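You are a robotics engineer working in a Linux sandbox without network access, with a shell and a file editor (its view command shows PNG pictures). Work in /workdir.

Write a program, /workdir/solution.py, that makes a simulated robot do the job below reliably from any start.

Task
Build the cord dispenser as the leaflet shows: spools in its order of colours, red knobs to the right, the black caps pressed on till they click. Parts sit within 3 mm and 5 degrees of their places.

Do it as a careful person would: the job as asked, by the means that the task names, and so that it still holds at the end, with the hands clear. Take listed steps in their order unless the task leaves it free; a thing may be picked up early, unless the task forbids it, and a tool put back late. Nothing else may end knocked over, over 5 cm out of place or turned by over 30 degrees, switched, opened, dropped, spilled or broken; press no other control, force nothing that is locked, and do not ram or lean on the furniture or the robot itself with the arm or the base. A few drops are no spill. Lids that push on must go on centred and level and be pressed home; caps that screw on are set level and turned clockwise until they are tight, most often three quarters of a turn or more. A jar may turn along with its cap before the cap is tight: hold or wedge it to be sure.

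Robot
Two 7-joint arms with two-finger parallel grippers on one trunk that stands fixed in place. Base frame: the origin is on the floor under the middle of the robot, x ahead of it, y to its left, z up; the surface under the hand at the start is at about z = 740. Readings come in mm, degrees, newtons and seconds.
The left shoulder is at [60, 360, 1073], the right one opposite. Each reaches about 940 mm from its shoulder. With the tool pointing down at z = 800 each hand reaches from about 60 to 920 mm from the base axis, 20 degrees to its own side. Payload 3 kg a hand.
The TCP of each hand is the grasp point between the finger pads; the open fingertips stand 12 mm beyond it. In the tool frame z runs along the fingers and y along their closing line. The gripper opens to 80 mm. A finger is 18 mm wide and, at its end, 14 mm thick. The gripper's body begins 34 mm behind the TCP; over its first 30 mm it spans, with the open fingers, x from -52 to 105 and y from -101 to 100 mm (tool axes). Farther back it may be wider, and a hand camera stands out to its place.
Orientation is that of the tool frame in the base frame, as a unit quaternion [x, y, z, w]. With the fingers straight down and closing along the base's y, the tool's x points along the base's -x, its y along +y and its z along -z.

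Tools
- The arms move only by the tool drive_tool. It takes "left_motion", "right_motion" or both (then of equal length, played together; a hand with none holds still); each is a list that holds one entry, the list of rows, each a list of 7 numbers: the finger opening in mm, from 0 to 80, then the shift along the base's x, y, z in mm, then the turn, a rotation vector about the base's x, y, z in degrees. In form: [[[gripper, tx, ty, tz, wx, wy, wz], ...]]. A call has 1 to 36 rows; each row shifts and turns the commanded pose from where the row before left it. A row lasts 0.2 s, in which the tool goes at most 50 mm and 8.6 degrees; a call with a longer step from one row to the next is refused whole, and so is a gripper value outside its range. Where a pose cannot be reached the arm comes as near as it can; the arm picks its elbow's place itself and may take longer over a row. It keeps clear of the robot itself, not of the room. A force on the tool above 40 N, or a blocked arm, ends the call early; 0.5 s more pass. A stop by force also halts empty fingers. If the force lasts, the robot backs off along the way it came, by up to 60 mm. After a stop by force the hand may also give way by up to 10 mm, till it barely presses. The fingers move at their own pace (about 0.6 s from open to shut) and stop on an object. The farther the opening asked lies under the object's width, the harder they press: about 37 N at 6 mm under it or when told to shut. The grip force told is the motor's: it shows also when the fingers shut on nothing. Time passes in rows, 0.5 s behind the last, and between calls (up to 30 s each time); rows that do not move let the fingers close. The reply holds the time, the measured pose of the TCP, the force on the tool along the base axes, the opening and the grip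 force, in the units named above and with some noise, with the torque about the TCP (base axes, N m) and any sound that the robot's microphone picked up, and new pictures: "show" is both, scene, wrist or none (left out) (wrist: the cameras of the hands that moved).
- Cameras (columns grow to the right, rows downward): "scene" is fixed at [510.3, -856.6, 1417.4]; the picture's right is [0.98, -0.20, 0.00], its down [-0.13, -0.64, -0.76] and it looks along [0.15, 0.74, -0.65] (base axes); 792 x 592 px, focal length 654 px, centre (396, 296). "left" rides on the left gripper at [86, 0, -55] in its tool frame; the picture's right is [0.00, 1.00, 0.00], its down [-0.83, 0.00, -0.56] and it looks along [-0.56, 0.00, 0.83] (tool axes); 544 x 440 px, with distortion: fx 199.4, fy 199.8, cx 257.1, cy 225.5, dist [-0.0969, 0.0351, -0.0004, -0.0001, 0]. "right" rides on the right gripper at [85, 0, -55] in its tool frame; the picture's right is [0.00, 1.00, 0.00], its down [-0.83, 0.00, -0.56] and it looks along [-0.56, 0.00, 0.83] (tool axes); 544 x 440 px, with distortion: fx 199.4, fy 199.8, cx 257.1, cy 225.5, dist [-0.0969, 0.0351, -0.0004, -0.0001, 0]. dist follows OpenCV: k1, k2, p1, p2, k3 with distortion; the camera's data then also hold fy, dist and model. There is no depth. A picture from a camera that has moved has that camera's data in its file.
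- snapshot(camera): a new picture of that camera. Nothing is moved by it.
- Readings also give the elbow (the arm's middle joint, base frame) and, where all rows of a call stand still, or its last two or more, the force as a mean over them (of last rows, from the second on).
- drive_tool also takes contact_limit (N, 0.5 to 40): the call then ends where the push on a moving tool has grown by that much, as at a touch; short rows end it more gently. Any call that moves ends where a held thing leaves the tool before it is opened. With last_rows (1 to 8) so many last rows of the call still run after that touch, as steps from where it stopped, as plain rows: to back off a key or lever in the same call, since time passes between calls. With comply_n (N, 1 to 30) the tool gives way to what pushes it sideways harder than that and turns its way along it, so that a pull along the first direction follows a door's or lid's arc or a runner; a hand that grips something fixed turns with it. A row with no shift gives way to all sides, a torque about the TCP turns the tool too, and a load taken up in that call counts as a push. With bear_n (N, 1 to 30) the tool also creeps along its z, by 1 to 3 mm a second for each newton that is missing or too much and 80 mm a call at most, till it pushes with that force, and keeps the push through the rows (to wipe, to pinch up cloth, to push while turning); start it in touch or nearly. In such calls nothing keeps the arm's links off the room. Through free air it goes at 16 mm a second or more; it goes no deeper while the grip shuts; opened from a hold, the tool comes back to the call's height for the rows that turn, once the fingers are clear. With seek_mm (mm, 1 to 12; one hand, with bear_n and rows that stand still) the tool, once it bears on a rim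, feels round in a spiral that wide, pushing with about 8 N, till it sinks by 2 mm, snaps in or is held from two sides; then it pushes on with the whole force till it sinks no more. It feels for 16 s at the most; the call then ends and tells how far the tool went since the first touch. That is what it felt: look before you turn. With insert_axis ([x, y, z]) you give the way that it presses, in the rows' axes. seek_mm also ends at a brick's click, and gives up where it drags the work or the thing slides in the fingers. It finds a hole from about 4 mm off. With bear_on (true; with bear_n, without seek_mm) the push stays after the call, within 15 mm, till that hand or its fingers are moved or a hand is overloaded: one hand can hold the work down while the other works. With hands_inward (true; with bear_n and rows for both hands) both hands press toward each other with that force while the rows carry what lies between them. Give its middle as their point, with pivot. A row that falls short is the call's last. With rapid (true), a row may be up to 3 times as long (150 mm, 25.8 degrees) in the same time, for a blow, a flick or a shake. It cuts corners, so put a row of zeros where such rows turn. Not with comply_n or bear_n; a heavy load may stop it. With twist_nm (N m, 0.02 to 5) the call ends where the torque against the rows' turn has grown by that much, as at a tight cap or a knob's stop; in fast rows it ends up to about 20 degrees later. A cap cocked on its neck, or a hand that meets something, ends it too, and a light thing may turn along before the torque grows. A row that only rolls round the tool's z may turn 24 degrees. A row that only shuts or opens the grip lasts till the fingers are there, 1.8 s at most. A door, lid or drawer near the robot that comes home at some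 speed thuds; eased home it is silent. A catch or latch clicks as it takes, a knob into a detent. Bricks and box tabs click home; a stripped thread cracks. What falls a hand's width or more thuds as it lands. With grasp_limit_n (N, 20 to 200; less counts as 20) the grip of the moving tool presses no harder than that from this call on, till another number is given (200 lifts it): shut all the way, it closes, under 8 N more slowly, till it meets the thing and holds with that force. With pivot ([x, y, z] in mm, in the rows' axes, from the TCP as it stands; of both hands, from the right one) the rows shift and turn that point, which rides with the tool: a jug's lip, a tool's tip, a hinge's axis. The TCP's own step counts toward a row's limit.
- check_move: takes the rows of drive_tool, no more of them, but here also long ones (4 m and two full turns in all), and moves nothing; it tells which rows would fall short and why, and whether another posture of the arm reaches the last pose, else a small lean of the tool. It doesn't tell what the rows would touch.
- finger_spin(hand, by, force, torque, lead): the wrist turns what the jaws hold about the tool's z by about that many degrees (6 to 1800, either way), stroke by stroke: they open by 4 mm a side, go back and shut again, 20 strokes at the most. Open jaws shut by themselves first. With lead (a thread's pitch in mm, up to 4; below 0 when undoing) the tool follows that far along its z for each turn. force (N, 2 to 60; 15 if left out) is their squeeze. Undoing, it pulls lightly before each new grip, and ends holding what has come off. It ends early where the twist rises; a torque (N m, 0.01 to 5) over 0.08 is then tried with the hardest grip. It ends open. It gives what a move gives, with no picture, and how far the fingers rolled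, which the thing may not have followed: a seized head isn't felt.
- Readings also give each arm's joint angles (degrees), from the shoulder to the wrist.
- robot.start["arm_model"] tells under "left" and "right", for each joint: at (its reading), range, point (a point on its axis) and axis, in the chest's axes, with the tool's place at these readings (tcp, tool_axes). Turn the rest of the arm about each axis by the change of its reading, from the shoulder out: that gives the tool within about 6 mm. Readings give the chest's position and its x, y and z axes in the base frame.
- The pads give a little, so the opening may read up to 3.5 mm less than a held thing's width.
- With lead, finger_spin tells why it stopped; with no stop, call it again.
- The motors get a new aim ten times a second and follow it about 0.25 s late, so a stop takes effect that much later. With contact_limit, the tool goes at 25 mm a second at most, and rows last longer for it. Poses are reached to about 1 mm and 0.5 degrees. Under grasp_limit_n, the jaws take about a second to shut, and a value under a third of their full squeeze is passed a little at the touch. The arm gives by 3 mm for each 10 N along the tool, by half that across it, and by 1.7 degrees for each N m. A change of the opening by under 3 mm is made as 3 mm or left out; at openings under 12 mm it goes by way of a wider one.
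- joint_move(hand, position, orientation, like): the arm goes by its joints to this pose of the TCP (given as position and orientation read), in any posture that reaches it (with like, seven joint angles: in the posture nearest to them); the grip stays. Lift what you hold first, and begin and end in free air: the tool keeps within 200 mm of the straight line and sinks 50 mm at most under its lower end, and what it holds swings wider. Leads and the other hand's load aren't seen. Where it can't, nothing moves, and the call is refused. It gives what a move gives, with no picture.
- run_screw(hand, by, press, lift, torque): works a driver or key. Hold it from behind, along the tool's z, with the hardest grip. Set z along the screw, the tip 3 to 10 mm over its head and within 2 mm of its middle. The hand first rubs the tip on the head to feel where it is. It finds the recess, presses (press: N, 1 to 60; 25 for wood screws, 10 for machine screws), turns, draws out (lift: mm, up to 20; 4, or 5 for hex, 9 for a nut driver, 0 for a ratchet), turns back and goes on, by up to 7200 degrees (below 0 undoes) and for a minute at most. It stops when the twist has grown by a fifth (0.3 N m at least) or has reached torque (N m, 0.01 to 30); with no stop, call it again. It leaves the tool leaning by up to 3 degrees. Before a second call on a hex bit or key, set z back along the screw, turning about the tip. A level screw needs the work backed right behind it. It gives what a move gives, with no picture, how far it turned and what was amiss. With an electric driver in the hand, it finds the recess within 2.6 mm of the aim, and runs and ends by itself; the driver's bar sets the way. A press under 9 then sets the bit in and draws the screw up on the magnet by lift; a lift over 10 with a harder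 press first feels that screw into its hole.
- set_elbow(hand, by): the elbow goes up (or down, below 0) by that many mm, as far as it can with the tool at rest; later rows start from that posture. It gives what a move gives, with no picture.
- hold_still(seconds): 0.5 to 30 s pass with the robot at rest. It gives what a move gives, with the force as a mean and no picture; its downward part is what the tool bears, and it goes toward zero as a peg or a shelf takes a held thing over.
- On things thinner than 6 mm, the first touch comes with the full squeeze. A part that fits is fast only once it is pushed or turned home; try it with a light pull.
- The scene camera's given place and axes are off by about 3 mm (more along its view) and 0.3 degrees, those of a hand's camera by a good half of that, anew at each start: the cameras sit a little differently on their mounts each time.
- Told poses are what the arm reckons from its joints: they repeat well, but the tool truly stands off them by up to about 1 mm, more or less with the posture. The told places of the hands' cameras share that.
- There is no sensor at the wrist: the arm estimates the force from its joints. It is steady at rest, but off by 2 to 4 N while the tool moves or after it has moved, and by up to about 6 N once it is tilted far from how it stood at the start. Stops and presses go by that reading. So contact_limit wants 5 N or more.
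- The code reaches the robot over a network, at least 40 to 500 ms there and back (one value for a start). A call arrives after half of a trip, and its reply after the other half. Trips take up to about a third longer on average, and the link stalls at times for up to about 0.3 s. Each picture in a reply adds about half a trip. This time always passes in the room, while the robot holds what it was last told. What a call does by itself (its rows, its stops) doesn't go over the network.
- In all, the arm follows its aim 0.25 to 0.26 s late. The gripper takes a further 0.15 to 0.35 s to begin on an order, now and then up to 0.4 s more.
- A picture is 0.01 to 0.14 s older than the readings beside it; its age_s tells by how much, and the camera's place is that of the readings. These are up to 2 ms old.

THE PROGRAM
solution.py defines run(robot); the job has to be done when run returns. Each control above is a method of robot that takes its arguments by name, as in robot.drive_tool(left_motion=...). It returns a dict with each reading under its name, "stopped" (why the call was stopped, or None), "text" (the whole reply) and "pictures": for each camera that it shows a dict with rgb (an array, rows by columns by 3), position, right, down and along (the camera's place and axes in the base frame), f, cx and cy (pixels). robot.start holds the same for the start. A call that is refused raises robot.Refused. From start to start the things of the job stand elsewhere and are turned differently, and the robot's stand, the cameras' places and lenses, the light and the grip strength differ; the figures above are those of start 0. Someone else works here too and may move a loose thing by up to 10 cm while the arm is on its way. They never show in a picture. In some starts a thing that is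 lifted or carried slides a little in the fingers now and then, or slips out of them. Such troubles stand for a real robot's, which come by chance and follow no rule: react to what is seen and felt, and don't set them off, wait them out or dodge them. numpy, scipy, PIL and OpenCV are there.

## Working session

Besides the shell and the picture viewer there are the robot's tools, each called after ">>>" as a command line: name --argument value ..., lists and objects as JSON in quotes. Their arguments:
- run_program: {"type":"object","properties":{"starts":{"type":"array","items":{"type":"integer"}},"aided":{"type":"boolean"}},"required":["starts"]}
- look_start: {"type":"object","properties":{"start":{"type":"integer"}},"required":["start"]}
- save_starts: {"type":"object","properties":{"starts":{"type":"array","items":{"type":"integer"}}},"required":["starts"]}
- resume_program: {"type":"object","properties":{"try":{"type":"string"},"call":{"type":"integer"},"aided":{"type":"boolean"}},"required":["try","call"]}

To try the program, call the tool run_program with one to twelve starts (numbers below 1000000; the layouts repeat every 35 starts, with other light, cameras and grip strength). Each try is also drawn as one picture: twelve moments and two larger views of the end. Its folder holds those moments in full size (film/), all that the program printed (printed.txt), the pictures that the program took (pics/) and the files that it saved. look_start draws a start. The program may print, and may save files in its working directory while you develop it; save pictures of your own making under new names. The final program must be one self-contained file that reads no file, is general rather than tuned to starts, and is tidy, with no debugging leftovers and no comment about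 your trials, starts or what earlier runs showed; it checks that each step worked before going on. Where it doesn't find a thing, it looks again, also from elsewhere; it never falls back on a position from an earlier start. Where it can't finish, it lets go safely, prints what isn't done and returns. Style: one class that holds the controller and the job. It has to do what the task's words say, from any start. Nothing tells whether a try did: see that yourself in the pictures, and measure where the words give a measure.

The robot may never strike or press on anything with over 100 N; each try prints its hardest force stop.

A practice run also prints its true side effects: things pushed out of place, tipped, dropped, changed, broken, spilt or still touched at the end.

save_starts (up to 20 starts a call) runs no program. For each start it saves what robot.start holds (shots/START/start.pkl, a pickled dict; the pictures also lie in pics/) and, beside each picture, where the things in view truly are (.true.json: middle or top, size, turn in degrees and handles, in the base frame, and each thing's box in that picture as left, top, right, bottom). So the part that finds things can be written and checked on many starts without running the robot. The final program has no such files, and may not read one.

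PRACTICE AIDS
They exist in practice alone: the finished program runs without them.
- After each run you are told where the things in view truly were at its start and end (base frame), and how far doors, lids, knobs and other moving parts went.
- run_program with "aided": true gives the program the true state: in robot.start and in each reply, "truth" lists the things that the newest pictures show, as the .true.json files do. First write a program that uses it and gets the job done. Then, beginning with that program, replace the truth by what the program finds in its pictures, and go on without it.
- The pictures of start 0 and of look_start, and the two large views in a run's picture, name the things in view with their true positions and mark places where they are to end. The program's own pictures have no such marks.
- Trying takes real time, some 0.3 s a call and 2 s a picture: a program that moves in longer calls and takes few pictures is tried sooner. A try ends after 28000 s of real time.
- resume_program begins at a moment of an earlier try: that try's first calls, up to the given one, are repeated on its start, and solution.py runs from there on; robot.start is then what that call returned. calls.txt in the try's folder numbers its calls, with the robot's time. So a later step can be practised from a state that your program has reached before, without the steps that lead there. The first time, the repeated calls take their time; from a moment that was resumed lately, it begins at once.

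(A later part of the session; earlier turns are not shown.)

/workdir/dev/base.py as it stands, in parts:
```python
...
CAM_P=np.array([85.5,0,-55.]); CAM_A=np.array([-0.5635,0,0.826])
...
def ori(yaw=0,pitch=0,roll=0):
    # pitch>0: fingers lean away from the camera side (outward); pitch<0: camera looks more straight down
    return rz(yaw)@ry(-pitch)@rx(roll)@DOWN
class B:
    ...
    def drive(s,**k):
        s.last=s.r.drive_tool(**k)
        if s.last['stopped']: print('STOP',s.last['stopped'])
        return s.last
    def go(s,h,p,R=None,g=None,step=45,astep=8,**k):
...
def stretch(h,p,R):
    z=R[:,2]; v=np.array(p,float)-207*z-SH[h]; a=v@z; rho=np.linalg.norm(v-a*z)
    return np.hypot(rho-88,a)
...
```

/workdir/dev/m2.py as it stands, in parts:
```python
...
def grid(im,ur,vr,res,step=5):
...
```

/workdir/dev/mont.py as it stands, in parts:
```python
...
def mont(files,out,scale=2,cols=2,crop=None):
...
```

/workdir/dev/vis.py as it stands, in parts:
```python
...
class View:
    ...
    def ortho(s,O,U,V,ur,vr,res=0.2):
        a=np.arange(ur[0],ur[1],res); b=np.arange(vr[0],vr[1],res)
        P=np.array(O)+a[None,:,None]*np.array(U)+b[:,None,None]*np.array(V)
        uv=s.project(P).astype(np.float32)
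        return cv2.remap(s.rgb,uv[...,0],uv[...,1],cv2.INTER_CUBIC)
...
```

```bash
cd /workdir; cat dev/m1.py dev/m3.py dev/m6.py dev/m7.py dev/m2.py dev/mont.py; cat solution.py
```

```text
import pickle,sys
sys.path.insert(0,'dev')
from vis import *
from mont import mont
np.set_printoptions(precision=2,suppress=True,linewidth=200)
def plinth(x,v):
    X,Y,yaw,L,W,zt,zb,s0,s1,sl=x[:10]; R=rz(yaw); c=np.array([X,Y,0]); cam=(v.p-c)@R
    out=[]
    def add(a,b,N,pol,vis,n):
        P,T=seg(a,b,n); out.append((P@R.T+c,T@R.T,np.tile(R@np.array(N,float),(n,1)),np.full(n,pol),np.full(n,vis)))
    for s in(1,-1):
        sv=cam[1]*s>W/2
        add([-L/2,s*W/2,zt],[L/2,s*W/2,zt],[0,s,0],1,cam[1]*s<W/2-3,30)
        add([-L/2,s*W/2,zb],[L/2,s*W/2,zb],[0,s,-1],1,cam[1]*s>W/2+15,30)
        add([s*L/2,-W/2,zt],[s*L/2,W/2,zt],[s,0,0],1,cam[0]*s<L/2-3,24)
        add([s*L/2,-W/2,zb],[s*L/2,W/2,zb],[s,0,-1],1,cam[0]*s>L/2+15,24)
        add([s*s1,-sl,zt],[s*s1,sl,zt],[s,0,0],1,True,16)
        add([s*s0,-sl,zt],[s*s0,sl,zt],[-s,0,0],1,cam[0]*s>s0-30,16)
        for q in (1,-1):
            add([s*s0,q*sl,zt],[s*s1,q*sl,zt],[0,q,0],1,True,3)
            add([s*L/2,q*W/2,zb+2],[s*L/2,q*W/2,zt-2],[s,q,0],1,(cam[0]*s>L/2)!=(cam[1]*q>W/2),5)
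    return [np.concatenate(a) for a in zip(*out)]
if __name__=='__main__':
  for st,sel in [(0,slice(0,99)),(14,slice(0,99)),(15,slice(2,99))]:
    d=pickle.load(open(f'runs/004_start{st}/data.pkl','rb'))
    E=[e for e in d if e['tag']=='plinth' and e['h']=='right'][sel]
    t=[x for x in E[0]['read']['truth'] if x['name']=='dispenser plinth'][0] if E[0]['read'].get('truth') else None
    V=[View(e['pic']) for e in E]
    x=[t['centre'][0],t['centre'][1],t['yaw'],184,128,768,740,67,78,51]+[0]*7
    x,sd,M=fit(V,plinth,x,[5,5,3,0,0,5,0,0,0,0,3,3,3,.5,.5,.5,0],(12,8,5),lambda v:slice(10,17))
    x,sd,M=fit(V,plinth,x,[5,5,3,3,3,5,5,3,3,3,3,3,3,.5,.5,.5,1],(5,3,2,2),lambda v:slice(10,17),True)
    print(st,t['centre'],t['yaw']); print(x); print(sd)
    for v in V:
        y,_,_=fit([v],plinth,x,[5,5,3,0,0,0,0,0,0,0]+[0]*7,(2,2)); print((y-x)[:3],end=' ')
    print()
    pickle.dump(x,open(f'w/cal{st}.pkl','wb'))
    if st==14: mont([draw(V[i],plinth(x,V[i])[0][plinth(x,V[i])[4]],M[i],2)[100:640,150:900] for i in (0,3,5,7)],'w/a.png',1,2)
import pickle,sys
sys.path.insert(0,'dev')
from vis import *
from m2 import grid,bright
from mont import mont
np.set_printoptions(precision=2,suppress=True,linewidth=200)
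def circ(c,U,V,r,n):
    a=np.linspace(0,2*np.pi,n,endpoint=False)[:,None]; N=np.cos(a)*U+np.sin(a)*V
    return c+r*N,-np.sin(a)*U+np.cos(a)*V,N
def cheek(x,v):
    X,Y,yaw,th,W,zt,hy,hz,hr,tilt=x[:10]; R=rz(yaw)@ry(tilt); c=np.array([X,Y,zt]); cam=(v.p-c)@R
    out=[]
    def addp(P,T,N,pol,vis):
        n=len(P); out.append((P@R.T+c,T@R.T,(N*np.ones((n,1)))@R.T,np.full(n,pol),np.ones(n,bool)&vis))
    def add(a,b,N,pol,vis,n): addp(*seg(a,b,n),np.array(N,float),pol,vis)
    f=np.sign(cam[0])
    for s in(1,-1):
        add([s*th/2,-W/2,0],[s*th/2,W/2,0],[s,0,0],0,True,24)
        add([-th/2,s*W/2,0],[th/2,s*W/2,0],[0,s,0],0,True,3)
        add([f*th/2,s*W/2,0],[f*th/2,s*W/2,-44],[0,s,0],0,abs(cam[0])>30,10)
        P,T,N=circ(np.array([f*th/2,s*hy,-hz]),np.array([0,1,0]),np.array([0,0,1]),hr,16)
        addp(P,T,N,0,abs(cam[0])>50)
    return [np.concatenate(a) for a in zip(*out)]
for st in (0,14,15):
    d=pickle.load(open(f'runs/004_start{st}/data.pkl','rb')); cal=pickle.load(open(f'w/cal{st}.pkl','rb'))[10:]
    E=[e for e in d if e['tag']=='cheek']
    t=sorted([x for x in E[0]['read']['truth'] if x['name']=='dispenser cheek'],key=lambda t:t['centre'][1])[0]
    V=[View(e['pic'],cal) for e in E]
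    x=[t['centre'][0],t['centre'][1],t['yaw'],9,100,812,28,31,4,0]
    x,sd,M=fit(V,cheek,x,[3,3,1,0,0,3,0,2,0,0],(4,3,3))
    x,sd,M=fit(V,cheek,x,[3,3,1,1,2,3,2,2,1,1],(3,2,2),None,True)
    print(t['centre'],t['yaw'],x,'\n',sd)
    if st==14:
        R=rz(x[2]); out=[]
        for i in (0,1):
            ur=(-60,60); vr=(-8,62)
            out.append(grid(V[i].ortho(np.array([x[0],x[1],x[5]])+R@[4.5,0,0],R[:,1],[0,0,-1],ur,vr,0.16),ur,vr,0.16))
        cv2.imwrite('w/a.png',np.hstack(out))
import pickle,sys
sys.path.insert(0,'dev')
import vis
from vis import *
from m1 import plinth
from mont import mont
np.set_printoptions(precision=2,suppress=True,linewidth=200)
RC=np.array([[0,1,0],[-0.8271,0,-0.5621],[-0.5621,0,0.8271]]).T
u,_,vt=np.linalg.svd(RC); RC=u@vt; PC=np.array([85,0,-55.])
def toolview(pic,w):
    q=dict(pic); q['position']=PC; q['right'],q['down'],q['along']=RC.T; v=View(q); v.w=w; v.kind='pad'; return v
def worldview(e):
    v=View(e['pic']); v.p0=np.array(e['read'][e['h']+'_position'])+v.R0@RC.T@PC; v.set(np.zeros(6)); v.kind='pl'; return v
def pads(x,v):
    w,zt,zb,yo,w2,yo2,w3=x[:7]; out=[]; h=v.w/2
    def add(a,b,N,n,m): 
        P,T=seg(a,b,n,m); out.append((P,T,np.tile(np.array(N,float),(n,1)),np.ones(n),np.ones(n,bool)))
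    for s in(1,-1):
        add([w3,s*(h+1),zt],[w3,s*(h+yo2),zt],[0,0,1],6,0.2)
        add([w3,s*(h+yo2),zt],[w,s*(h+yo),zb],[0,s,0],8,0.15)
        add([w,s*(h+yo),zb],[-w2,s*(h+yo),zb],[0,s,0],8,0.15)
        add([-w2,s*(h+1),zb],[-w2,s*(h+yo),zb],[-1,0,0],6,0.2)
    return [np.concatenate(a) for a in zip(*out)]
def init(v,g):
    best=None
    for dx in (-3,0,3):
        for dy in(-3,0,3):
            x,sd,M=fit([v],pads,np.r_[g,dx,dy,0,0,0,0],[0]*7+[3,3,5,0,0,0],(6,4,2),lambda v:slice(7,13))
            sc=(M[0][3]*M[0][2]*(np.abs(((v.project(pads(x,v)[0])-M[0][0])*M[0][1]).sum(1))<0.7)).sum()
            if best is None or sc>best[0]: best=(sc,x)
    return best[1][7:]
if __name__=='__main__':
  f0=vis.free
  vis.free=lambda uv: np.ones(len(uv),bool)
  g=np.array([8.75,12,-6,10,8.75,10,8.75]); V=[]; X=list(g); pr=[0,0,3,3,0,3,0]
  for st in(0,14,15,3):
    d=pickle.load(open(f'runs/007_start{st}/data.pkl','rb'))
    for h in('left','right'):
        vs=[toolview(e['pic'],w) for e,w in zip([e for e in d if e['h']==h],(80,50,20))]
        for v in vs: v.k=len(X)
        X+=list(init(vs[0],g)); pr+=[30,30,30,.2,.2,.2]; V+=vs
  x,sd,M=fit(V,pads,X,pr,(3,2,2),lambda v:slice(v.k,v.k+6),True); print(x[:7],sd[:7]); print(x[7:].reshape(-1,6)); g=x[:7]
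  pickle.dump(g,open('w/pads.pkl','wb'))
  mont([draw(V[i],pads(x,V[i])[0],M[i],4)[1060:1380,560:1540] for i in (6,8)],'w/a.png',1,1)
  for st in(5,17,23):
    d=pickle.load(open(f'runs/008_start{st}/data.pkl','rb'))
    for h in('right','left'):
      E=[e for e in d if e['h']==h]; t=[x for x in E[0]['read']['truth'] if x['name']=='dispenser plinth'][0]
      vis.free=f0
      for mode in 'ab':
        V=[worldview(e) if mode=='b' else View(e['pic']) for e in E]
        x=[t['centre'][0],t['centre'][1],t['yaw'],184,128,767,740.5,68.5,78.7,51.3]+[0]*7
        x,sd,M=fit(V,plinth,x,[5,5,3,0,0,5,0,0,0,0,3,3,3,.5,.5,.5,0],(12,8,5,3),lambda v:slice(10,17))
        x,sd,M=fit(V,plinth,x,[5,5,3,1,1,5,5,1,1,1,3,3,3,.5,.5,.5,0],(3,2,2),lambda v:slice(10,17),True)
        print(st,h,mode,x[:3]-[t['centre'][0],t['centre'][1],t['yaw']],x[3:10],x[10:16])
      vis.free=lambda uv: np.ones(len(uv),bool)
      vs=[toolview(e['pic'],80) for e in E]; c=init(vs[3%len(vs)],g); c[3:]=x[13:16]
      y,sd,M=fit(vs,pads,np.r_[g,c],[0]*7+[30,30,30,0,0,0],(2,2),lambda v:slice(7,13)); print('      pads',y[7:10],'diff',y[7:10]-x[10:13])
import pickle,sys
sys.path.insert(0,'dev')
import vis
from m6 import *
f0=vis.free
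def fr(uv): return f0(uv) if len(uv)!=56 else np.ones(56,bool)
vis.free=fr
g=np.array([8.75,9.0,-5.7,8,8.75,9.3,8.75]); pg=[184,128,767.5,741.5,68.4,78.7,51.5]
X=list(g)+pg; pr=[0,3,3,3,1,3,0]+[1,1,2,2,1,1,1]; V=[]; T=[]
def model(x,v):
    if v.kind=='pad': return pads(x,v)
    return plinth(np.r_[x[v.j:v.j+3],x[7:9],x[9:11]+x[v.j+3],x[11:14]],v)
for st in(0,14,15,3):
    d=pickle.load(open(f'runs/007_start{st}/data.pkl','rb'))
    for h in('left','right'):
        vs=[toolview(e['pic'],w) for e,w in zip([e for e in d if e['h']==h],(80,50,20))]
        for v in vs: v.k=len(X)
        X+=list(init(vs[0],g)); pr+=[30,30,30,.2,.2,.2]; V+=vs
n0=len(X)
for st in(5,17,23):
    d=pickle.load(open(f'runs/008_start{st}/data.pkl','rb'))
    for h in('right','left'):
        E=[e for e in d if e['h']==h]; t=[x for x in E[0]['read']['truth'] if x['name']=='dispenser plinth'][0]
        ws=[worldview(e) for e in E]; vs=[toolview(e['pic'],80) for e in E[::2]]
        for v in ws+vs: v.k=len(X); v.j=len(X)+6
        X+=list(init(vs[1],g))+[t['centre'][0],t['centre'][1],t['yaw'],0]; pr+=[30,30,30,.3,.3,.3,.5,.5,1,.5]; V+=ws+vs; T.append([t['centre'][0],t['centre'][1],t['yaw'],0])
x,sd,M=fit(V,model,X,pr,(4,3,2),lambda v:slice(v.k,v.k+6),True)
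print(x[:14],sd[:14]); print(x[14:n0].reshape(-1,6).mean(0)); y=x[n0:].reshape(-1,10); y[:,6:]-=T; print(y)
pickle.dump(x[:7],open('w/pads.pkl','wb'))
import pickle,sys
sys.path.insert(0,'dev')
from vis import *
from mont import mont
def grid(im,ur,vr,res,step=5):
    im=np.ascontiguousarray(im[:,:,::-1])
    for a in np.arange(np.ceil(ur[0]/step)*step,ur[1],step):
        x=int(round((a-ur[0])/res)); cv2.line(im,(x,0),(x,6 if a%10 else 10),(0,255,0),1)
        if a%10==0: cv2.putText(im,'%d'%a,(x-10,22),0,0.38,(0,255,0),1)
    for a in np.arange(np.ceil(min(vr)/step)*step,max(vr),step):
        y=int(round((a-vr[0])/res)); cv2.line(im,(0,y),(6 if a%10 else 10,y),(0,255,0),1)
        if a%10==0: cv2.putText(im,'%d'%a,(12,y+4),0,0.38,(0,255,0),1)
    return im
def bright(im,g=1.8): return np.clip(im.astype(float)*g,0,255).astype(np.uint8)
if __name__=='__main__':
    st=14
    d=pickle.load(open(f'runs/004_start{st}/data.pkl','rb')); x=pickle.load(open(f'w/cal{st}.pkl','rb'))
    E=[e for e in d if e['tag']=='plinth' and e['h']=='right']
    R=rz(x[2]); c=np.array([x[0],x[1],0]); out=[]
    for i in (4,5):
        v=View(E[i]['pic'],x[10:]); print((v.p-c)@R)
        ur=(-70,70); vr=(-785,-755)
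        out.append(grid(bright(v.ortho(c+R@[66,0,0],R[:,1],[0,0,-1],ur,vr,0.1)),ur,vr,0.1))
    v=View(E[5]['pic'],x[10:]); ur=(-70,70); vr=(50,98)
    out.append(grid(bright(v.ortho(c+[0,0,x[5]],R[:,1],R[:,0],ur,vr,0.1)),ur,vr,0.1))
    cv2.imwrite('w/a.png',np.vstack(out))
import cv2,sys,numpy as np
def mont(files,out,scale=2,cols=2,crop=None):
    ims=[]
    for f in files:
        im=cv2.imread(f) if isinstance(f,str) else f
        if crop: im=im[crop[1]:crop[3],crop[0]:crop[2]]
        im=cv2.resize(im,None,fx=scale,fy=scale,interpolation=cv2.INTER_CUBIC if scale>=1 else cv2.INTER_AREA)
        if isinstance(f,str): cv2.putText(im,f.split('/')[-1][:-4],(5,18),0,0.6,(0,0,255),2)
        ims.append(im)
    h=max(i.shape[0] for i in ims); w=max(i.shape[1] for i in ims)
    ims=[cv2.copyMakeBorder(i,0,h-i.shape[0],0,w-i.shape[1],0) for i in ims]
    while len(ims)%cols: ims.append(np.zeros_like(ims[0]))
    cv2.imwrite(out,np.vstack([np.hstack(ims[i:i+cols]) for i in range(0,len(ims),cols)]))
if __name__=='__main__':
    out=sys.argv[1]; scale=float(sys.argv[2]); cols=int(sys.argv[3]); crop=eval(sys.argv[4])
    mont(sys.argv[5:],out,scale,cols,crop)
import sys,os,pickle
sys.path.insert(0,'/workdir/dev')
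from base import *
def run(robot):
    b=B(robot); data=[]; s=robot.start
    P=np.array(truth(s,'dispenser plinth')[0]['centre']); P[2]=768
    def look(h,t,d,R,tag,zmin=835):
        p=np.array(t,float)-R@(CAM_A*d+CAM_P)
        while p[2]<zmin: d+=5; p=np.array(t,float)-R@(CAM_A*d+CAM_P)
        if stretch(h,p,R)>712: return
        b.go(h,p,R)
        r0=b.last
        r=b.drive(**{h+'_motion':[[[80,0,0,0,0,0,0]]*3]},show='wrist')
        data.append(dict(tag=tag,h=h,pic=r['pictures'][h],read={k:v for k,v in r.items() if k!='pictures'},p0=r0[h+'_position']))
    b.go('left',[600,260,1000],ori())
    for yaw,pit,off,d in [(0,0,(20,0),170),(0,20,(30,0),190),(45,0,(15,15),170),(90,0,(0,30),180),(90,20,(0,0),170),(90,-20,(0,-20),150),(130,0,(-10,10),180),(180,0,(-30,0),180),(60,15,(0,0),170),(-45,0,(15,-15),170),(-80,0,(0,-20),180),(0,0,(20,0),260)]:
        look('right',P+[off[0],off[1],0],d,ori(yaw,pit),'plinth',835)
    b.go('right',[600,-400,950],ori(0,0))
    for yaw,pit,d in [(0,20,190),(-45,20,180),(-90,20,180),(-90,0,180),(-45,0,170),(-130,10,180)]:
        look('left',P,d,ori(yaw,pit),'plinth',835)
    pickle.dump(data,open('data.pkl','wb'))
```

View /workdir/start0/pics/000_scene.png

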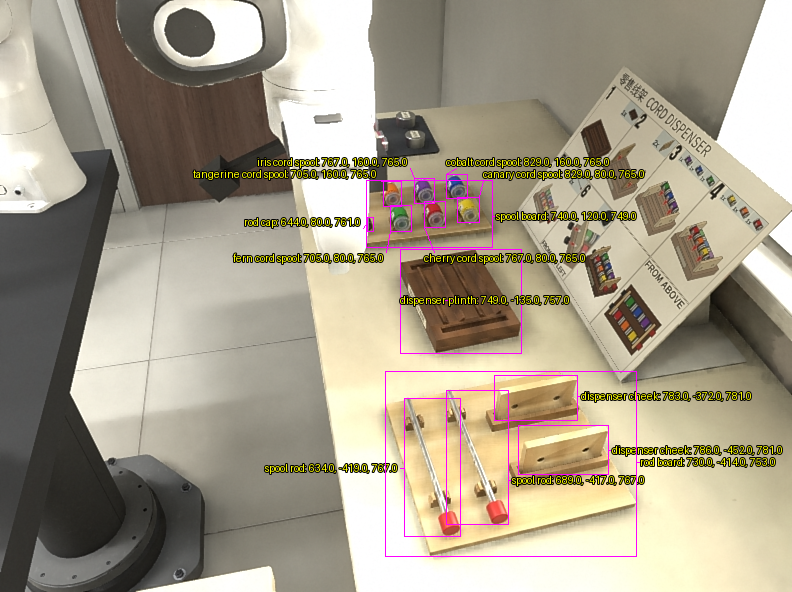

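```bash
cd /workdir; ls shots/0 shots/0/pics; python3 - <<'E'
import json,pickle
t=json.load(open('shots/0/pics/'+[f for f in __import__('os').listdir('shots/0/pics') if 'scene' in f and 'true' in f][0]))
for x in (t['things'] if isinstance(t,dict) else t): print({k:v for k,v in x.items() if k not in('box',)})
E
```

```text
shots/0:
pics
start.pkl

shots/0/pics:
000_left.json
000_left.png
000_left.true.json
000_right.json
000_right.png
000_right.true.json
000_scene.json
000_scene.png
000_scene.true.json
{'name': 'dispenser plinth', 'centre': [749.0, -135.0, 757.0], 'size': [184.0, 128.0, 35.0], 'yaw': -86.0, 'tilt': 0, 'foot_top_z': [740.0, 775.0]}
{'name': 'dispenser cheek', 'centre': [783.0, -372.0, 781.0], 'size': [9.0, 100.0, 61.0], 'yaw': -87.0, 'tilt': 0, 'foot_top_z': [751.0, 812.0]}
{'name': 'dispenser cheek', 'centre': [786.0, -452.0, 781.0], 'size': [9.0, 100.0, 61.0], 'yaw': -87.0, 'tilt': 0, 'foot_top_z': [751.0, 812.0]}
{'name': 'cherry cord spool', 'centre': [767.0, 80.0, 765.0], 'size': [29.0, 29.0, 44.0], 'yaw': 0.0, 'tilt': 90, 'foot_top_z': [750.0, 781.0]}
{'name': 'tangerine cord spool', 'centre': [705.0, 160.0, 765.0], 'size': [29.0, 29.0, 44.0], 'yaw': 0.0, 'tilt': 90, 'foot_top_z': [750.0, 781.0]}
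{'name': 'canary cord spool', 'centre': [829.0, 80.0, 765.0], 'size': [29.0, 29.0, 44.0], 'yaw': 0.0, 'tilt': 90, 'foot_top_z': [750.0, 781.0]}
{'name': 'fern cord spool', 'centre': [705.0, 80.0, 765.0], 'size': [29.0, 29.0, 44.0], 'yaw': 0.0, 'tilt': 90, 'foot_top_z': [750.0, 781.0]}
{'name': 'cobalt cord spool', 'centre': [829.0, 160.0, 765.0], 'size': [29.0, 29.0, 44.0], 'yaw': 0.0, 'tilt': 90, 'foot_top_z': [750.0, 781.0]}
{'name': 'iris cord spool', 'centre': [767.0, 160.0, 765.0], 'size': [29.0, 29.0, 44.0], 'yaw': 0.0, 'tilt': 90, 'foot_top_z': [750.0, 781.0]}
{'name': 'spool rod', 'centre': [634.0, -419.0, 767.0], 'size': [20.0, 20.0, 188.0], 'yaw': -177.0, 'tilt': 90, 'foot_top_z': [755.0, 779.0]}
{'name': 'spool rod', 'centre': [689.0, -417.0, 767.0], 'size': [20.0, 20.0, 188.0], 'yaw': -177.0, 'tilt': 90, 'foot_top_z': [755.0, 779.0]}
{'name': 'rod cap', 'centre': [644.0, 160.0, 761.0], 'size': [20.0, 20.0, 18.0], 'yaw': 180.0, 'tilt': 90, 'foot_top_z': [750.0, 772.0]}
{'name': 'rod cap', 'centre': [644.0, 80.0, 761.0], 'size': [20.0, 20.0, 18.0], 'yaw': 180.0, 'tilt': 90, 'foot_top_z': [750.0, 772.0]}
{'name': 'spool board', 'centre': [740.0, 120.0, 749.0], 'size': [164.0, 244.0, 18.0], 'yaw': -90.0, 'tilt': 0, 'foot_top_z': [740.0, 758.0]}
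{'name': 'rod board', 'centre': [730.0, -414.0, 753.0], 'size': [210.0, 244.0, 27.0], 'yaw': -87.0, 'tilt': 0, 'foot_top_z': [740.0, 767.0]}
{'name': 'spool pack', 'centre': [622.0, 375.0, 759.0], 'size': [58.0, 44.0, 29.0], 'yaw': -95.0, 'tilt': 0, 'foot_top_z': [745.0, 774.0]}
```

```bash
cd /workdir; python3 - <<'E'
import pickle,cv2,numpy as np,sys
sys.path.insert(0,'dev')
d=pickle.load(open('runs/004_start0/data.pkl','rb'))
for i,e in enumerate(d): print(i,e['tag'],e['h'],np.round(e['pic']['position']),np.round(e['pic']['along'],2))
E=[e for e in d if e['tag'].startswith('leaf')]
from mont import mont
mont([e['pic']['rgb'][:,:,::-1] for e in E[:2]],'w/a.png',1.5,2)
E
```

```text
0 plinth right [ 674. -136.  909.] [ 0.56 -0.   -0.83]
1 plinth right [ 625. -136.  879.] [ 0.81 -0.   -0.59]
2 plinth right [ 698. -187.  909.] [ 0.4   0.4  -0.82]
3 plinth right [ 749. -207.  916.] [ 0.    0.57 -0.82]
4 plinth right [ 750. -275.  867.] [ 0.    0.81 -0.58]
5 plinth right [ 749. -264.  883.] [ 0.    0.56 -0.83]
6 plinth right [ 805. -203.  916.] [-0.36  0.44 -0.82]
7 plinth right [ 685. -246.  879.] [ 0.38  0.66 -0.65]
8 plinth right [697. -82. 908.] [ 0.4  -0.4  -0.83]
9 plinth right [731. -55. 916.] [ 0.1  -0.56 -0.82]
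10 plinth right [ 624. -136.  983.] [ 0.56  0.   -0.83]
11 cheek right [ 787. -574.  874.] [ 0.    0.81 -0.59]
12 cheek right [ 788. -532.  901.] [-0.    0.57 -0.82]
13 cheek right [ 734. -543.  894.] [ 0.35  0.61 -0.71]
14 cheek right [ 839. -542.  894.] [-0.35  0.6  -0.71]
15 cheek right [ 702. -452.  910.] [ 0.56  0.   -0.83]
16 cheek right [ 714. -494.  910.] [ 0.49  0.28 -0.82]
17 rod right [ 578. -419.  895.] [ 0.56  0.   -0.83]
18 rod right [ 625. -419.  922.] [ 0.25 -0.   -0.97]
19 rod right [ 659. -546.  895.] [ 0.    0.56 -0.83]
20 rod right [ 629. -288.  895.] [ 0.19 -0.53 -0.83]
21 spool left [619. 120. 888.] [ 0.56 -0.   -0.83]
22 spool left [630. 122. 892.] [ 0.33 -0.01 -0.94]
23 spool left [675. 232. 857.] [ 0.   -0.7  -0.71]
24 spool left [674. 252. 831.] [ 0.   -0.86 -0.51]
25 spool left [659.  -8. 858.] [ 0.12  0.68 -0.72]
26 spool left [654. -30. 830.] [ 0.16  0.85 -0.51]
27 spool left [645. 121. 886.] [ 0.69  0.01 -0.72]
28 spool left [645. 180. 888.] [ 0.4  -0.39 -0.83]
29 spool left [644.  62. 889.] [ 0.4   0.39 -0.83]
30 plinth left [634. -20. 884.] [ 0.57 -0.57 -0.59]
31 plinth left [748.  28. 884.] [ 0.   -0.81 -0.58]
32 plinth left [ 589. -106.  885.] [ 0.8  -0.14 -0.59]
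33 leaflet left [702.  36. 939.] [ 0.87 -0.41 -0.27]
```

View /workdir/w/a.png

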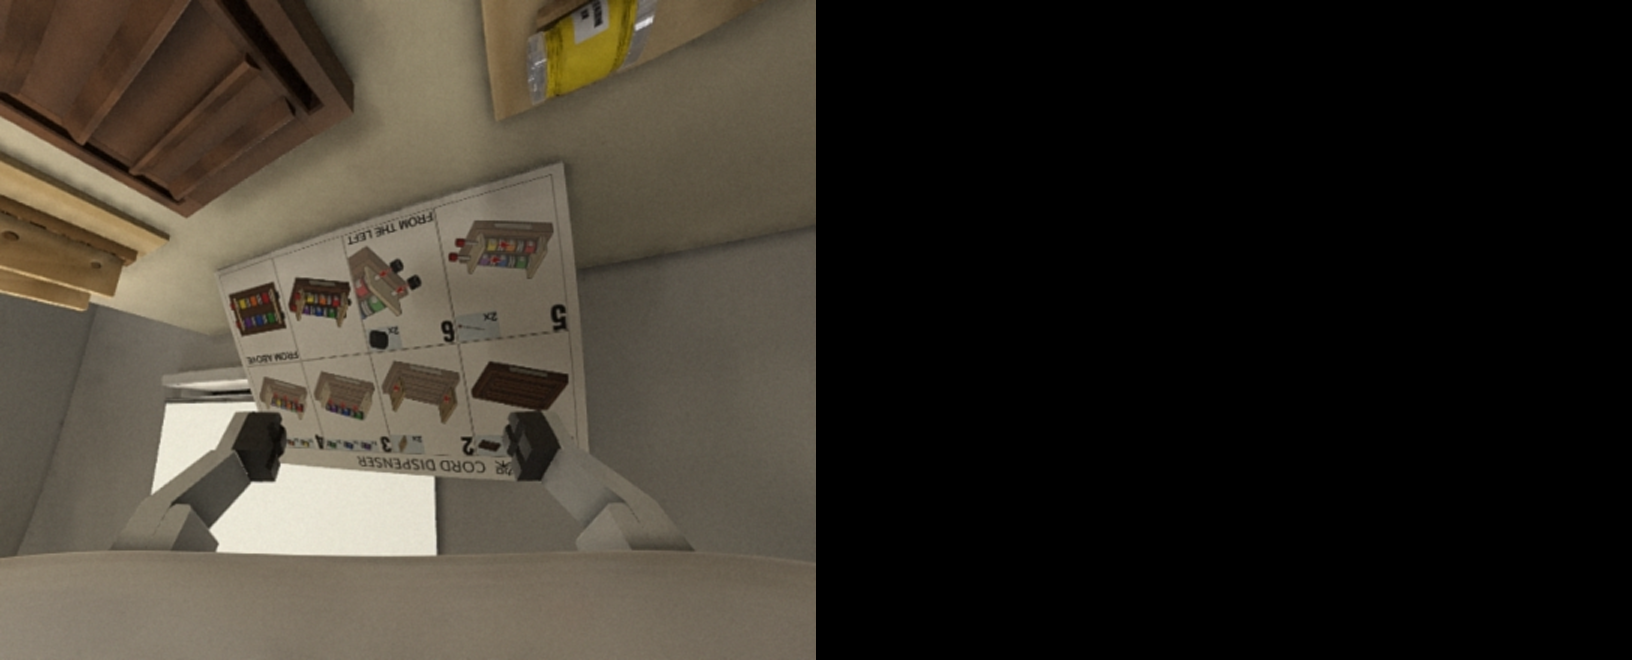

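```bash
cd /workdir; python3 - <<'E'
import json,pickle,sys,numpy as np,glob
sys.path.insert(0,'dev')
from base import *
for s in range(35):
    T={}
    for f in glob.glob(f'shots/{s}/pics/*.true.json'):
        t=json.load(open(f))
        for x in (t['things'] if isinstance(t,dict) else t): T.setdefault(x['name'],{})[tuple(x['centre'])]=x
    def g(n):
        if n not in T: return '      -       '
        x=list(T[n].values())[0]; return '%4d %4d %4d'%(x['centre'][0],x['centre'][1],x['yaw'])
    st=pickle.load(open(f'shots/{s}/start.pkl','rb'))
    oth=[(n,[int(v) for v in list(T[n])[0][:2]]) for n in T if n not in('dispenser plinth','dispenser cheek','spool rod','rod cap','spool board','rod board') and 'cord spool' not in n and not n.startswith('spool pack')]
    print('%2d'%s,'P',g('dispenser plinth'),'| S',g('spool board'),'| R',g('rod board'),'|',[o for o in oth if 'leaf' in o[0] or 'tray' in o[0]], np.round(st['chest position']))
E
```

```text
 0 P  749 -135  -86 | S  740  120  -90 | R  730 -414  -87 | [] [   0.    0. 1073.]
 1 P  747  -83 -109 | S  740  170  -90 | R       -        | [] [   0.    0. 1073.]
 2 P  798 -148 -112 | S  790  120  -90 | R  790 -411  -90 | [] [   0.   -0. 1073.]
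 3 P  731 -216  -86 | S  740   20  -90 | R       -        | [] [  -0.    0. 1073.]
 4 P  787 -119  -87 | S  790  120  -90 | R       -        | [] [   0.    0. 1073.]
 5 P  713 -107  -86 | S  740  170  -90 | R  739 -356  -93 | [] [  -0.   -0. 1073.]
 6 P  749  -82  -89 | S  740  170  -90 | R       -        | [] [  -0.    0. 1073.]
 7 P  775  -63  -96 | S  790  170  -90 | R  791 -359  -93 | [] [   0.    0. 1073.]
 8 P  773  -81 -105 | S  790  170  -90 | R  769 -358  -77 | [] [   0.   -0. 1073.]
 9 P  756  -63  -98 | S  790  170  -90 | R  780 -367  -88 | [] [   0.   -0. 1073.]
10 P  743 -101  -98 | S  740  170  -90 | R       -        | [] [   0.   -0. 1073.]
11 P  761 -147 -112 | S  790  120  -90 | R  780 -415  -92 | [] [  -0.    0. 1073.]
12 P  719 -189 -107 | S  740   70  -90 | R       -        | [] [  -0.   -0. 1073.]
13 P  735 -149  -85 | S  740  120  -90 | R       -        | [] [   0.    0. 1073.]
14 P  749 -143  -84 | S  740  120  -90 | R  731 -400  -85 | [] [  -0.   -0. 1073.]
15 P  713 -125  -90 | S  740  120  -90 | R  726 -406  -86 | [] [  -0.   -0. 1073.]
16 P  773  -61  -97 | S       -        | R  765 -351 -125 | [] [   0.   -0. 1073.]
17 P  711  -98  -77 | S  741  167  -93 | R  727 -354  -81 | [] [   0.   -0. 1073.]
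18 P  725 -110  -96 | S  740  120  -90 | R       -        | [] [  -0.    0. 1073.]
19 P  712 -228 -118 | S       -        | R       -        | [] [   0.    0. 1073.]
20 P  772  -98  -68 | S  790  170  -90 | R       -        | [] [   0.   -0. 1073.]
21 P  704 -133 -121 | S  740  120  -90 | R       -        | [] [  -0.   -0. 1073.]
22 P  771  -67  -71 | S  790  170  -90 | R  788 -356  -93 | [] [  -0.    0. 1073.]
23 P  702 -139  -91 | S  740  120  -90 | R       -        | [] [   0.   -0. 1073.]
24 P  703 -127 -112 | S  740  120  -90 | R       -        | [] [   0.    0. 1073.]
25 P  721 -255  -73 | S       -        | R  730 -512  -83 | [] [  -0.    0. 1073.]
26 P  769 -106  -56 | S  790  170  -90 | R       -        | [] [   0.    0. 1073.]
27 P  736  -99  -74 | S  740  170  -90 | R  734 -363  -91 | [] [   0.   -0. 1073.]
28 P  779 -106  -79 | S  790  170  -90 | R  772 -359  -83 | [] [  -0.   -0. 1073.]
29 P  742 -123  -78 | S  740  120  -90 | R       -        | [] [   0.    0. 1073.]
30 P  728 -118  -62 | S  740  120  -90 | R       -        | [] [  -0.    0. 1073.]
31 P  719  -88  -55 | S  740  170  -90 | R       -        | [] [  -0.   -0. 1073.]
32 P  798  -62  -74 | S  790  170  -90 | R  785 -363 -104 | [] [   0.   -0. 1073.]
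33 P  797  -62  -84 | S  790  170  -90 | R       -        | [] [   0.    0. 1073.]
34 P  772  -64  -89 | S       -        | R  776 -368  -89 | [] [  -0.    0. 1073.]
```

```bash
cd /workdir; python3 - <<'E'
import pickle,numpy as np
st=pickle.load(open('shots/0/start.pkl','rb'))
print([k for k in st])
for h in('left','right'):
    m=st['arm_model'][h]
    print(h,m if not isinstance(m,dict) else {k:v for k,v in m.items() if k!='joints'})
    if isinstance(m,dict):
        for j in m.get('joints',[]): print(j)
for s in range(0,40,3):
    st=pickle.load(open(f'shots/{s}/start.pkl','rb')); print(s,st['left_position'],st['right_position'],st['left_orientation'],st['right_orientation'],st['left_grip_width'])
E
cat runs/008_start5/printed.txt | head -20; cat runs/006_start0/calls.txt | head -30
```

```text
['stopped', 'text', 'time_s', 'left_position', 'left_orientation', 'left_force', 'left_moment', 'left_grip_width', 'left_finger_force', 'left_joint angles', 'left_elbow', 'right_position', 'right_orientation', 'right_force', 'right_moment', 'right_grip_width', 'right_finger_force', 'right_joint angles', 'right_elbow', 'chest position', 'chest axes', 'pictures', 'arm_model']
left {'at': [9.82, 11.26, 5.11, 101.65, -1.14, 67.08, 15.29], 'range': [[-164.0, 164.0], [-99.0, 99.0], [-164.0, 164.0], [6.0, 174.0], [-164.0, 164.0], [-33.0, 179.0], [-209.0, 119.0]], 'point': [[60.0, 360.0, 0.0], [60.0, 360.0, 0.0], [120.8, 349.5, 309.9], [199.0, 328.5, 293.9], [571.6, 228.5, 220.7], [571.6, 228.5, 220.7], [656.7, 205.3, 113.7]], 'axis': [[0.0, 0.0, -1.0], [0.1706, 0.9853, 0.0], [-0.1924, 0.0333, -0.9808], [0.256, 0.9665, -0.0174], [-0.889, 0.2424, 0.3886], [0.2635, 0.9647, 0.001], [-0.0012, -0.0007, 1.0]], 'slides': [False, False, False, False, False, False, False], 'tcp': [656.8, 205.4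, 13.7], 'tool_axes': [[-1.0, -0.0002, -0.0012], [-0.0002, 1.0, 0.0007], [0.0012, 0.0007, -1.0]]}
right {'at': [0.84, -8.82, 0.84, 130.9, 0.05, 57.83, 1.63], 'range': [[-164.0, 164.0], [-99.0, 99.0], [-164.0, 164.0], [6.0, 174.0], [-164.0, 164.0], [-33.0, 179.0], [-209.0, 119.0]], 'point': [[60.0, -360.0, 0.0], [60.0, -360.0, 0.0], [11.6, -360.7, 312.3], [93.1, -358.3, 324.9], [462.1, -347.8, 190.8], [462.1, -347.8, 190.8], [550.2, -345.4, 83.9]], 'axis': [[0.0, 0.0, 1.0], [-0.0147, 0.9999, 0.0], [-0.1532, -0.0023, 0.9882], [-0.0292, 0.9996, -0.0023], [0.8469, 0.0236, -0.5312], [-0.0288, 0.9996, -0.0015], [0.0015, -0.0015, -1.0]], 'slides': [False, False, False, False, False, False, False], 'tcp': [550.4, -345.6, -16.1], 'tool_axes': [[-1.0, -0.0004, -0.0015], [-0.0004, 1.0, -0.0015], [0.0015, -0.0015, -1.0]]}
0 [656.7, 205.4, 1086.7] [550.2, -345.6, 1056.9] [0.0, 1.0, 0.0, 0.001] [0.0, 1.0, -0.001, 0.001] 80.0
3 [574.3, 113.6, 1013.1] [491.1, -414.4, 1095.5] [0.0, 1.0, 0.001, 0.0] [0.0, 1.0, 0.0, 0.0] 79.9
6 [570.0, 245.4, 1039.0] [525.2, -251.3, 1082.1] [0.001, 1.0, 0.0, 0.0] [0.0, 1.0, 0.0, 0.0] 80.2
9 [539.8, 192.1, 1094.8] [597.4, -207.2, 1076.3] [0.0, 1.0, 0.0, 0.0] [0.0, 1.0, 0.0, 0.0] 80.0
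12 [638.3, 126.7, 1062.7] [505.2, -277.7, 990.4] [0.0, 1.0, 0.0, 0.0] [0.0, 1.0, 0.0, 0.001] 79.9
15 [569.0, 162.5, 1030.3] [542.7, -292.4, 1024.0] [-0.001, 1.0, 0.0, -0.001] [0.001, 1.0, 0.0, 0.0] 79.9
18 [534.3, 141.0, 1002.5] [581.9, -381.5, 1094.0] [0.0, 1.0, 0.001, 0.0] [0.0, 1.0, 0.0, -0.001] 79.9
21 [535.9, 209.6, 1086.0] [506.9, -231.4, 1074.8] [0.0, 1.0, 0.0, 0.0] [0.0, 1.0, 0.0, 0.0] 80.1
24 [574.4, 158.9, 1002.8] [537.4, -289.5, 1059.1] [0.001, 1.0, 0.0, 0.0] [0.0, 1.0, 0.0, 0.0] 79.9
27 [673.5, 181.8, 1069.8] [585.4, -239.5, 1087.7] [0.0, 1.0, 0.0, 0.0] [0.0, 1.0, -0.001, -0.001] 80.0
30 [594.6, 210.5, 1014.1] [605.9, -347.6, 1061.9] [0.0, 1.0, 0.0, 0.0] [0.0, 1.0, 0.0, 0.0] 80.0
33 [595.1, 185.5, 1076.2] [489.1, -179.0, 1068.8] [0.0, 1.0, 0.0, 0.0] [0.0, 1.0, 0.0, 0.0] 80.0
36 [547.0, 154.3, 989.0] [556.1, -236.0, 1031.5] [0.0, 1.0, 0.0, 0.0] [-0.003, 1.0, -0.002, 0.0] 80.0
39 [562.5, 202.3, 1067.5] [596.8, -257.1, 1065.1] [0.001, 1.0, 0.0, 0.0] [0.001, 1.0, 0.0, 0.0] 80.0
1 3.3 s drive_tool
2 5.3 s hold_still
3 7.2 s hold_still
4 9.1 s hold_still
5 10.2 s drive_tool
6 11.4 s drive_tool
7 12.6 s drive_tool
8 13.7 s drive_tool
9 14.8 s drive_tool
10 15.9 s drive_tool
11 17.1 s drive_tool
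12 18.2 s drive_tool
13 19.4 s drive_tool
14 20.5 s drive_tool
15 21.6 s drive_tool
16 22.7 s drive_tool
17 23.9 s drive_tool
18 25.0 s drive_tool
19 26.1 s drive_tool
20 27.2 s drive_tool
21 28.4 s drive_tool
22 29.5 s drive_tool
23 30.6 s drive_tool
24 31.8 s drive_tool
25 32.9 s drive_tool
26 34.0 s drive_tool
27 35.5 s drive_tool
28 37.1 s drive_tool
29 38.6 s drive_tool
30 40.1 s drive_tool
```

```bash
cd /workdir; cat > solution.py <<'E'
import sys,os,pickle
sys.path.insert(0,'/workdir/dev')
from base import *
def run(robot):
    b=B(robot); data=[]
    b.go('left',[600,200,1000],ori())
    # right camera looks along +y, level
    R=ori(90,56)
    p=np.array([600,-130,1040.])-R@CAM_P
    b.go('right',[560,-400,1000],ori(0,0))
    b.go('right',[560,-300,1050],ori(90,20))
    b.go('right',p,R)
    for yaw in (0,-90):
        b.go('left',[600,200,1000],ori(yaw))
        for g in (80,40):
            b.drive(left_motion=[[[g,0,0,0,0,0,0]]*5]); b.grip['left']=g
            r=b.drive(right_motion=[[[80,0,0,0,0,0,0]]*3],show='wrist')
            data.append(dict(pic=r['pictures']['right'],read={k:v for k,v in r.items() if k!='pictures'}))
    pickle.dump(data,open('data.pkl','wb'))
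E
```

```text
(no output)
```

>>> run_program --starts '[0]' --aided true

```text
start 0: the program ran to its end; ended at 29 s after 14 calls; force stops 0; side effects: none; picture: runs/009_start0/film.png
truly, at the start (base frame, mm): dispenser plinth middle [749.0, -135.0, 757.0], turned -86.0 degrees; dispenser cheek middle [783.0, -372.0, 781.0], turned -87.0 degrees; dispenser cheek middle [786.0, -452.0, 781.0], turned -87.0 degrees; cherry cord spool middle [767.0, 80.0, 765.0], turned 0.0 degrees; tangerine cord spool middle [705.0, 160.0, 765.0], turned 0.0 degrees; canary cord spool middle [829.0, 80.0, 765.0], turned 0.0 degrees; fern cord spool middle [705.0, 80.0, 765.0], turned 0.0 degrees; cobalt cord spool middle [829.0, 160.0, 765.0], turned 0.0 degrees; iris cord spool middle [767.0, 160.0, 765.0], turned 0.0 degrees; spool rod middle [634.0, -419.0, 767.0], turned -177.0 degrees; spool rod middle [689.0, -417.0, 767.0], turned -177.0 degrees; rod cap middle [644.0, 160.0, 761.0], turned 180.0 degrees; rod cap middle [644.0, 80.0, 761.0], turned 180.0 degrees; spool board middle [740.0, 120.0, 749.0], turned -90.0 degrees; rod board middle [730.0, -414.0, 753.0], turned -87.0 degrees; spool pack middle [622.0, 375.0, 759.0], turned -95.0 degrees
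truly, at the end (base frame, mm): dispenser plinth middle [749.0, -135.0, 757.0], turned -86.0 degrees; dispenser cheek middle [783.0, -372.0, 781.0], turned -87.0 degrees; dispenser cheek middle [786.0, -452.0, 781.0], turned -87.0 degrees; cherry cord spool middle [767.0, 80.0, 765.0], turned 0.0 degrees; tangerine cord spool middle [705.0, 160.0, 765.0], turned 0.0 degrees; canary cord spool middle [829.0, 80.0, 765.0], turned 0.0 degrees; fern cord spool middle [705.0, 80.0, 765.0], turned 0.0 degrees; cobalt cord spool middle [829.0, 160.0, 765.0], turned 0.0 degrees; iris cord spool middle [767.0, 160.0, 765.0], turned 0.0 degrees; spool rod middle [634.0, -419.0, 767.0], turned -177.0 degrees; spool rod middle [689.0, -417.0, 767.0], turned -177.0 degrees; rod cap middle [644.0, 160.0, 761.0], turned 180.0 degrees; rod cap middle [644.0, 80.0, 761.0], turned 180.0 degrees; spool pack middle [622.0, 375.0, 759.0], turned -95.0 degrees; spool board middle [740.0, 120.0, 749.0], turned -90.0 degrees; spool pack middle [710.0, 375.0, 759.0], turned -84.0 degrees
```

```bash
cd /workdir; python3 - <<'E'
import pickle,sys
sys.path.insert(0,'dev')
from vis import *
from m2 import grid
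d=pickle.load(open('runs/009_start0/data.pkl','rb')); out=[]
for e in d[1:]:
    v=View(e['pic']); p=np.array(e['read']['left_position'])
    ur=(-130,130); vr=(-180,30)
    out.append(grid(v.ortho(p,[1,0,0],[0,0,-1],ur,vr,0.55),ur,vr,0.55,20))
cv2.imwrite('w/a.png',np.hstack(out))
E
```

```text
(no output)
```

View /workdir/w/a.png

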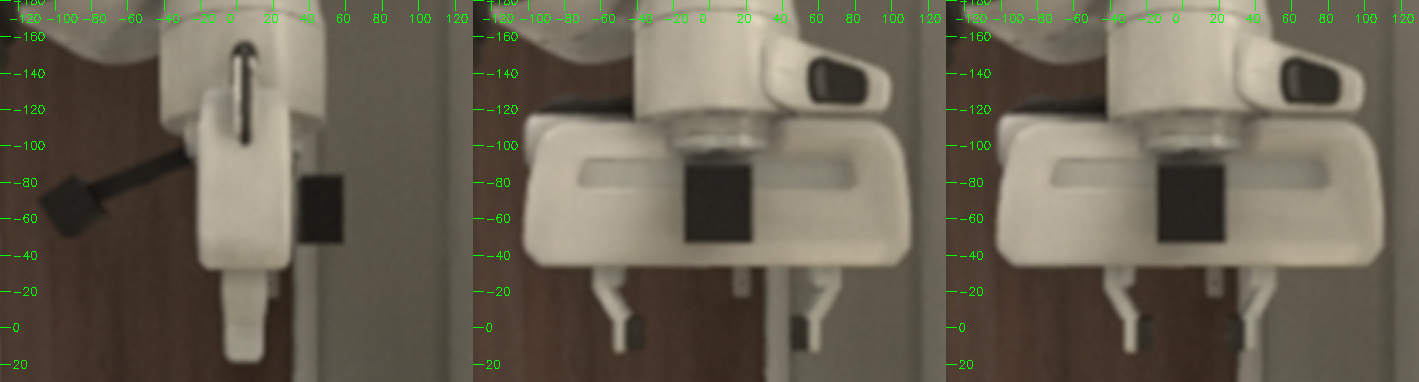

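```bash
cd /workdir
python3 - <<'E'
import pickle,cv2,numpy as np,sys
sys.path.insert(0,'dev')
from mont import mont
d=pickle.load(open('runs/004_start14/data.pkl','rb'))
S=[e for e in d if e['tag']=='spool']; R=[e for e in d if e['tag']=='rod']
ims=[e['pic']['rgb'][:300,70:470,::-1] for e in (S[0],S[2],S[5],R[0])]
mont(ims,'w/a.png',1.7,2)
E
```

```text
(no output)
```

View /workdir/w/a.png

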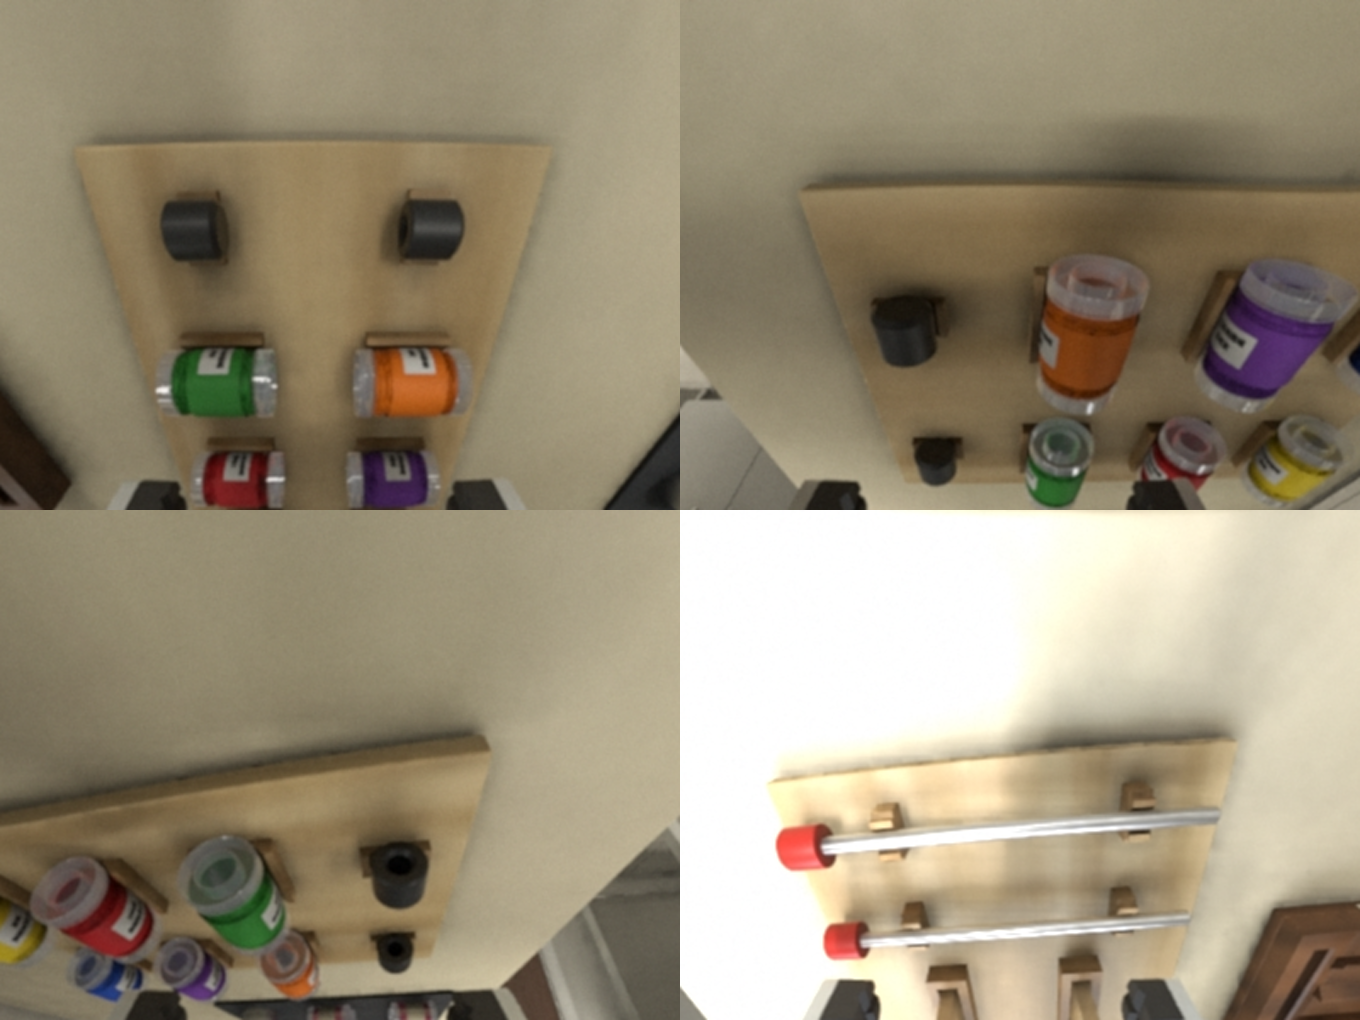

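```bash
cd /workdir; python3 - <<'E'
import pickle,sys
sys.path.insert(0,'dev')
from vis import *
from base import *
from m2 import grid
out=[]
for s in (0,2,3,7,16,25):
    st=pickle.load(open(f'shots/{s}/start.pkl','rb')); v=View(st['pictures']['scene'])
    ur=(400,1150); vr=(-500,900)
    out.append(grid(v.ortho([0,0,740],[1,0,0],[0,-1,0],ur,vr,3),ur,vr,3,100))
cv2.imwrite('w/a.png',np.hstack(out))
def need(h,p,yaw):
    res=[]
    for roll in (0,5,10):
        best=None
        for pit in range(0,46,1):
            for sg in (1,-1):
                if min(stretch(h,p,ori(yaw,sg*pit,r)) for r in(roll,-roll))<=708 and best is None: best=sg*pit
        res.append(best)
    return res
for p in [(829,-20),(829,30),(829,80),(829,130),(879,80),(879,130),(879,210),(829,60),(767,-20),(817,80),(680,-110),(708,-190),(758,-90),(758,-40)]:
    print(p,need('left',[*p,770],-90))
E
```

```text
(829, -20) [None, None, None]
(829, 30) [None, None, 18]
(829, 80) [None, 15, 0]
(829, 130) [18, 0, 0]
(879, 80) [None, None, None]
(879, 130) [None, None, None]
(879, 210) [None, None, None]
(829, 60) [None, 23, 6]
(767, -20) [9, 0, 0]
(817, 80) [19, 2, 0]
(680, -110) [0, 0, 0]
(708, -190) [41, 30, 22]
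(758, -90) [30, 18, 9]
(758, -40) [10, 1, 0]
```

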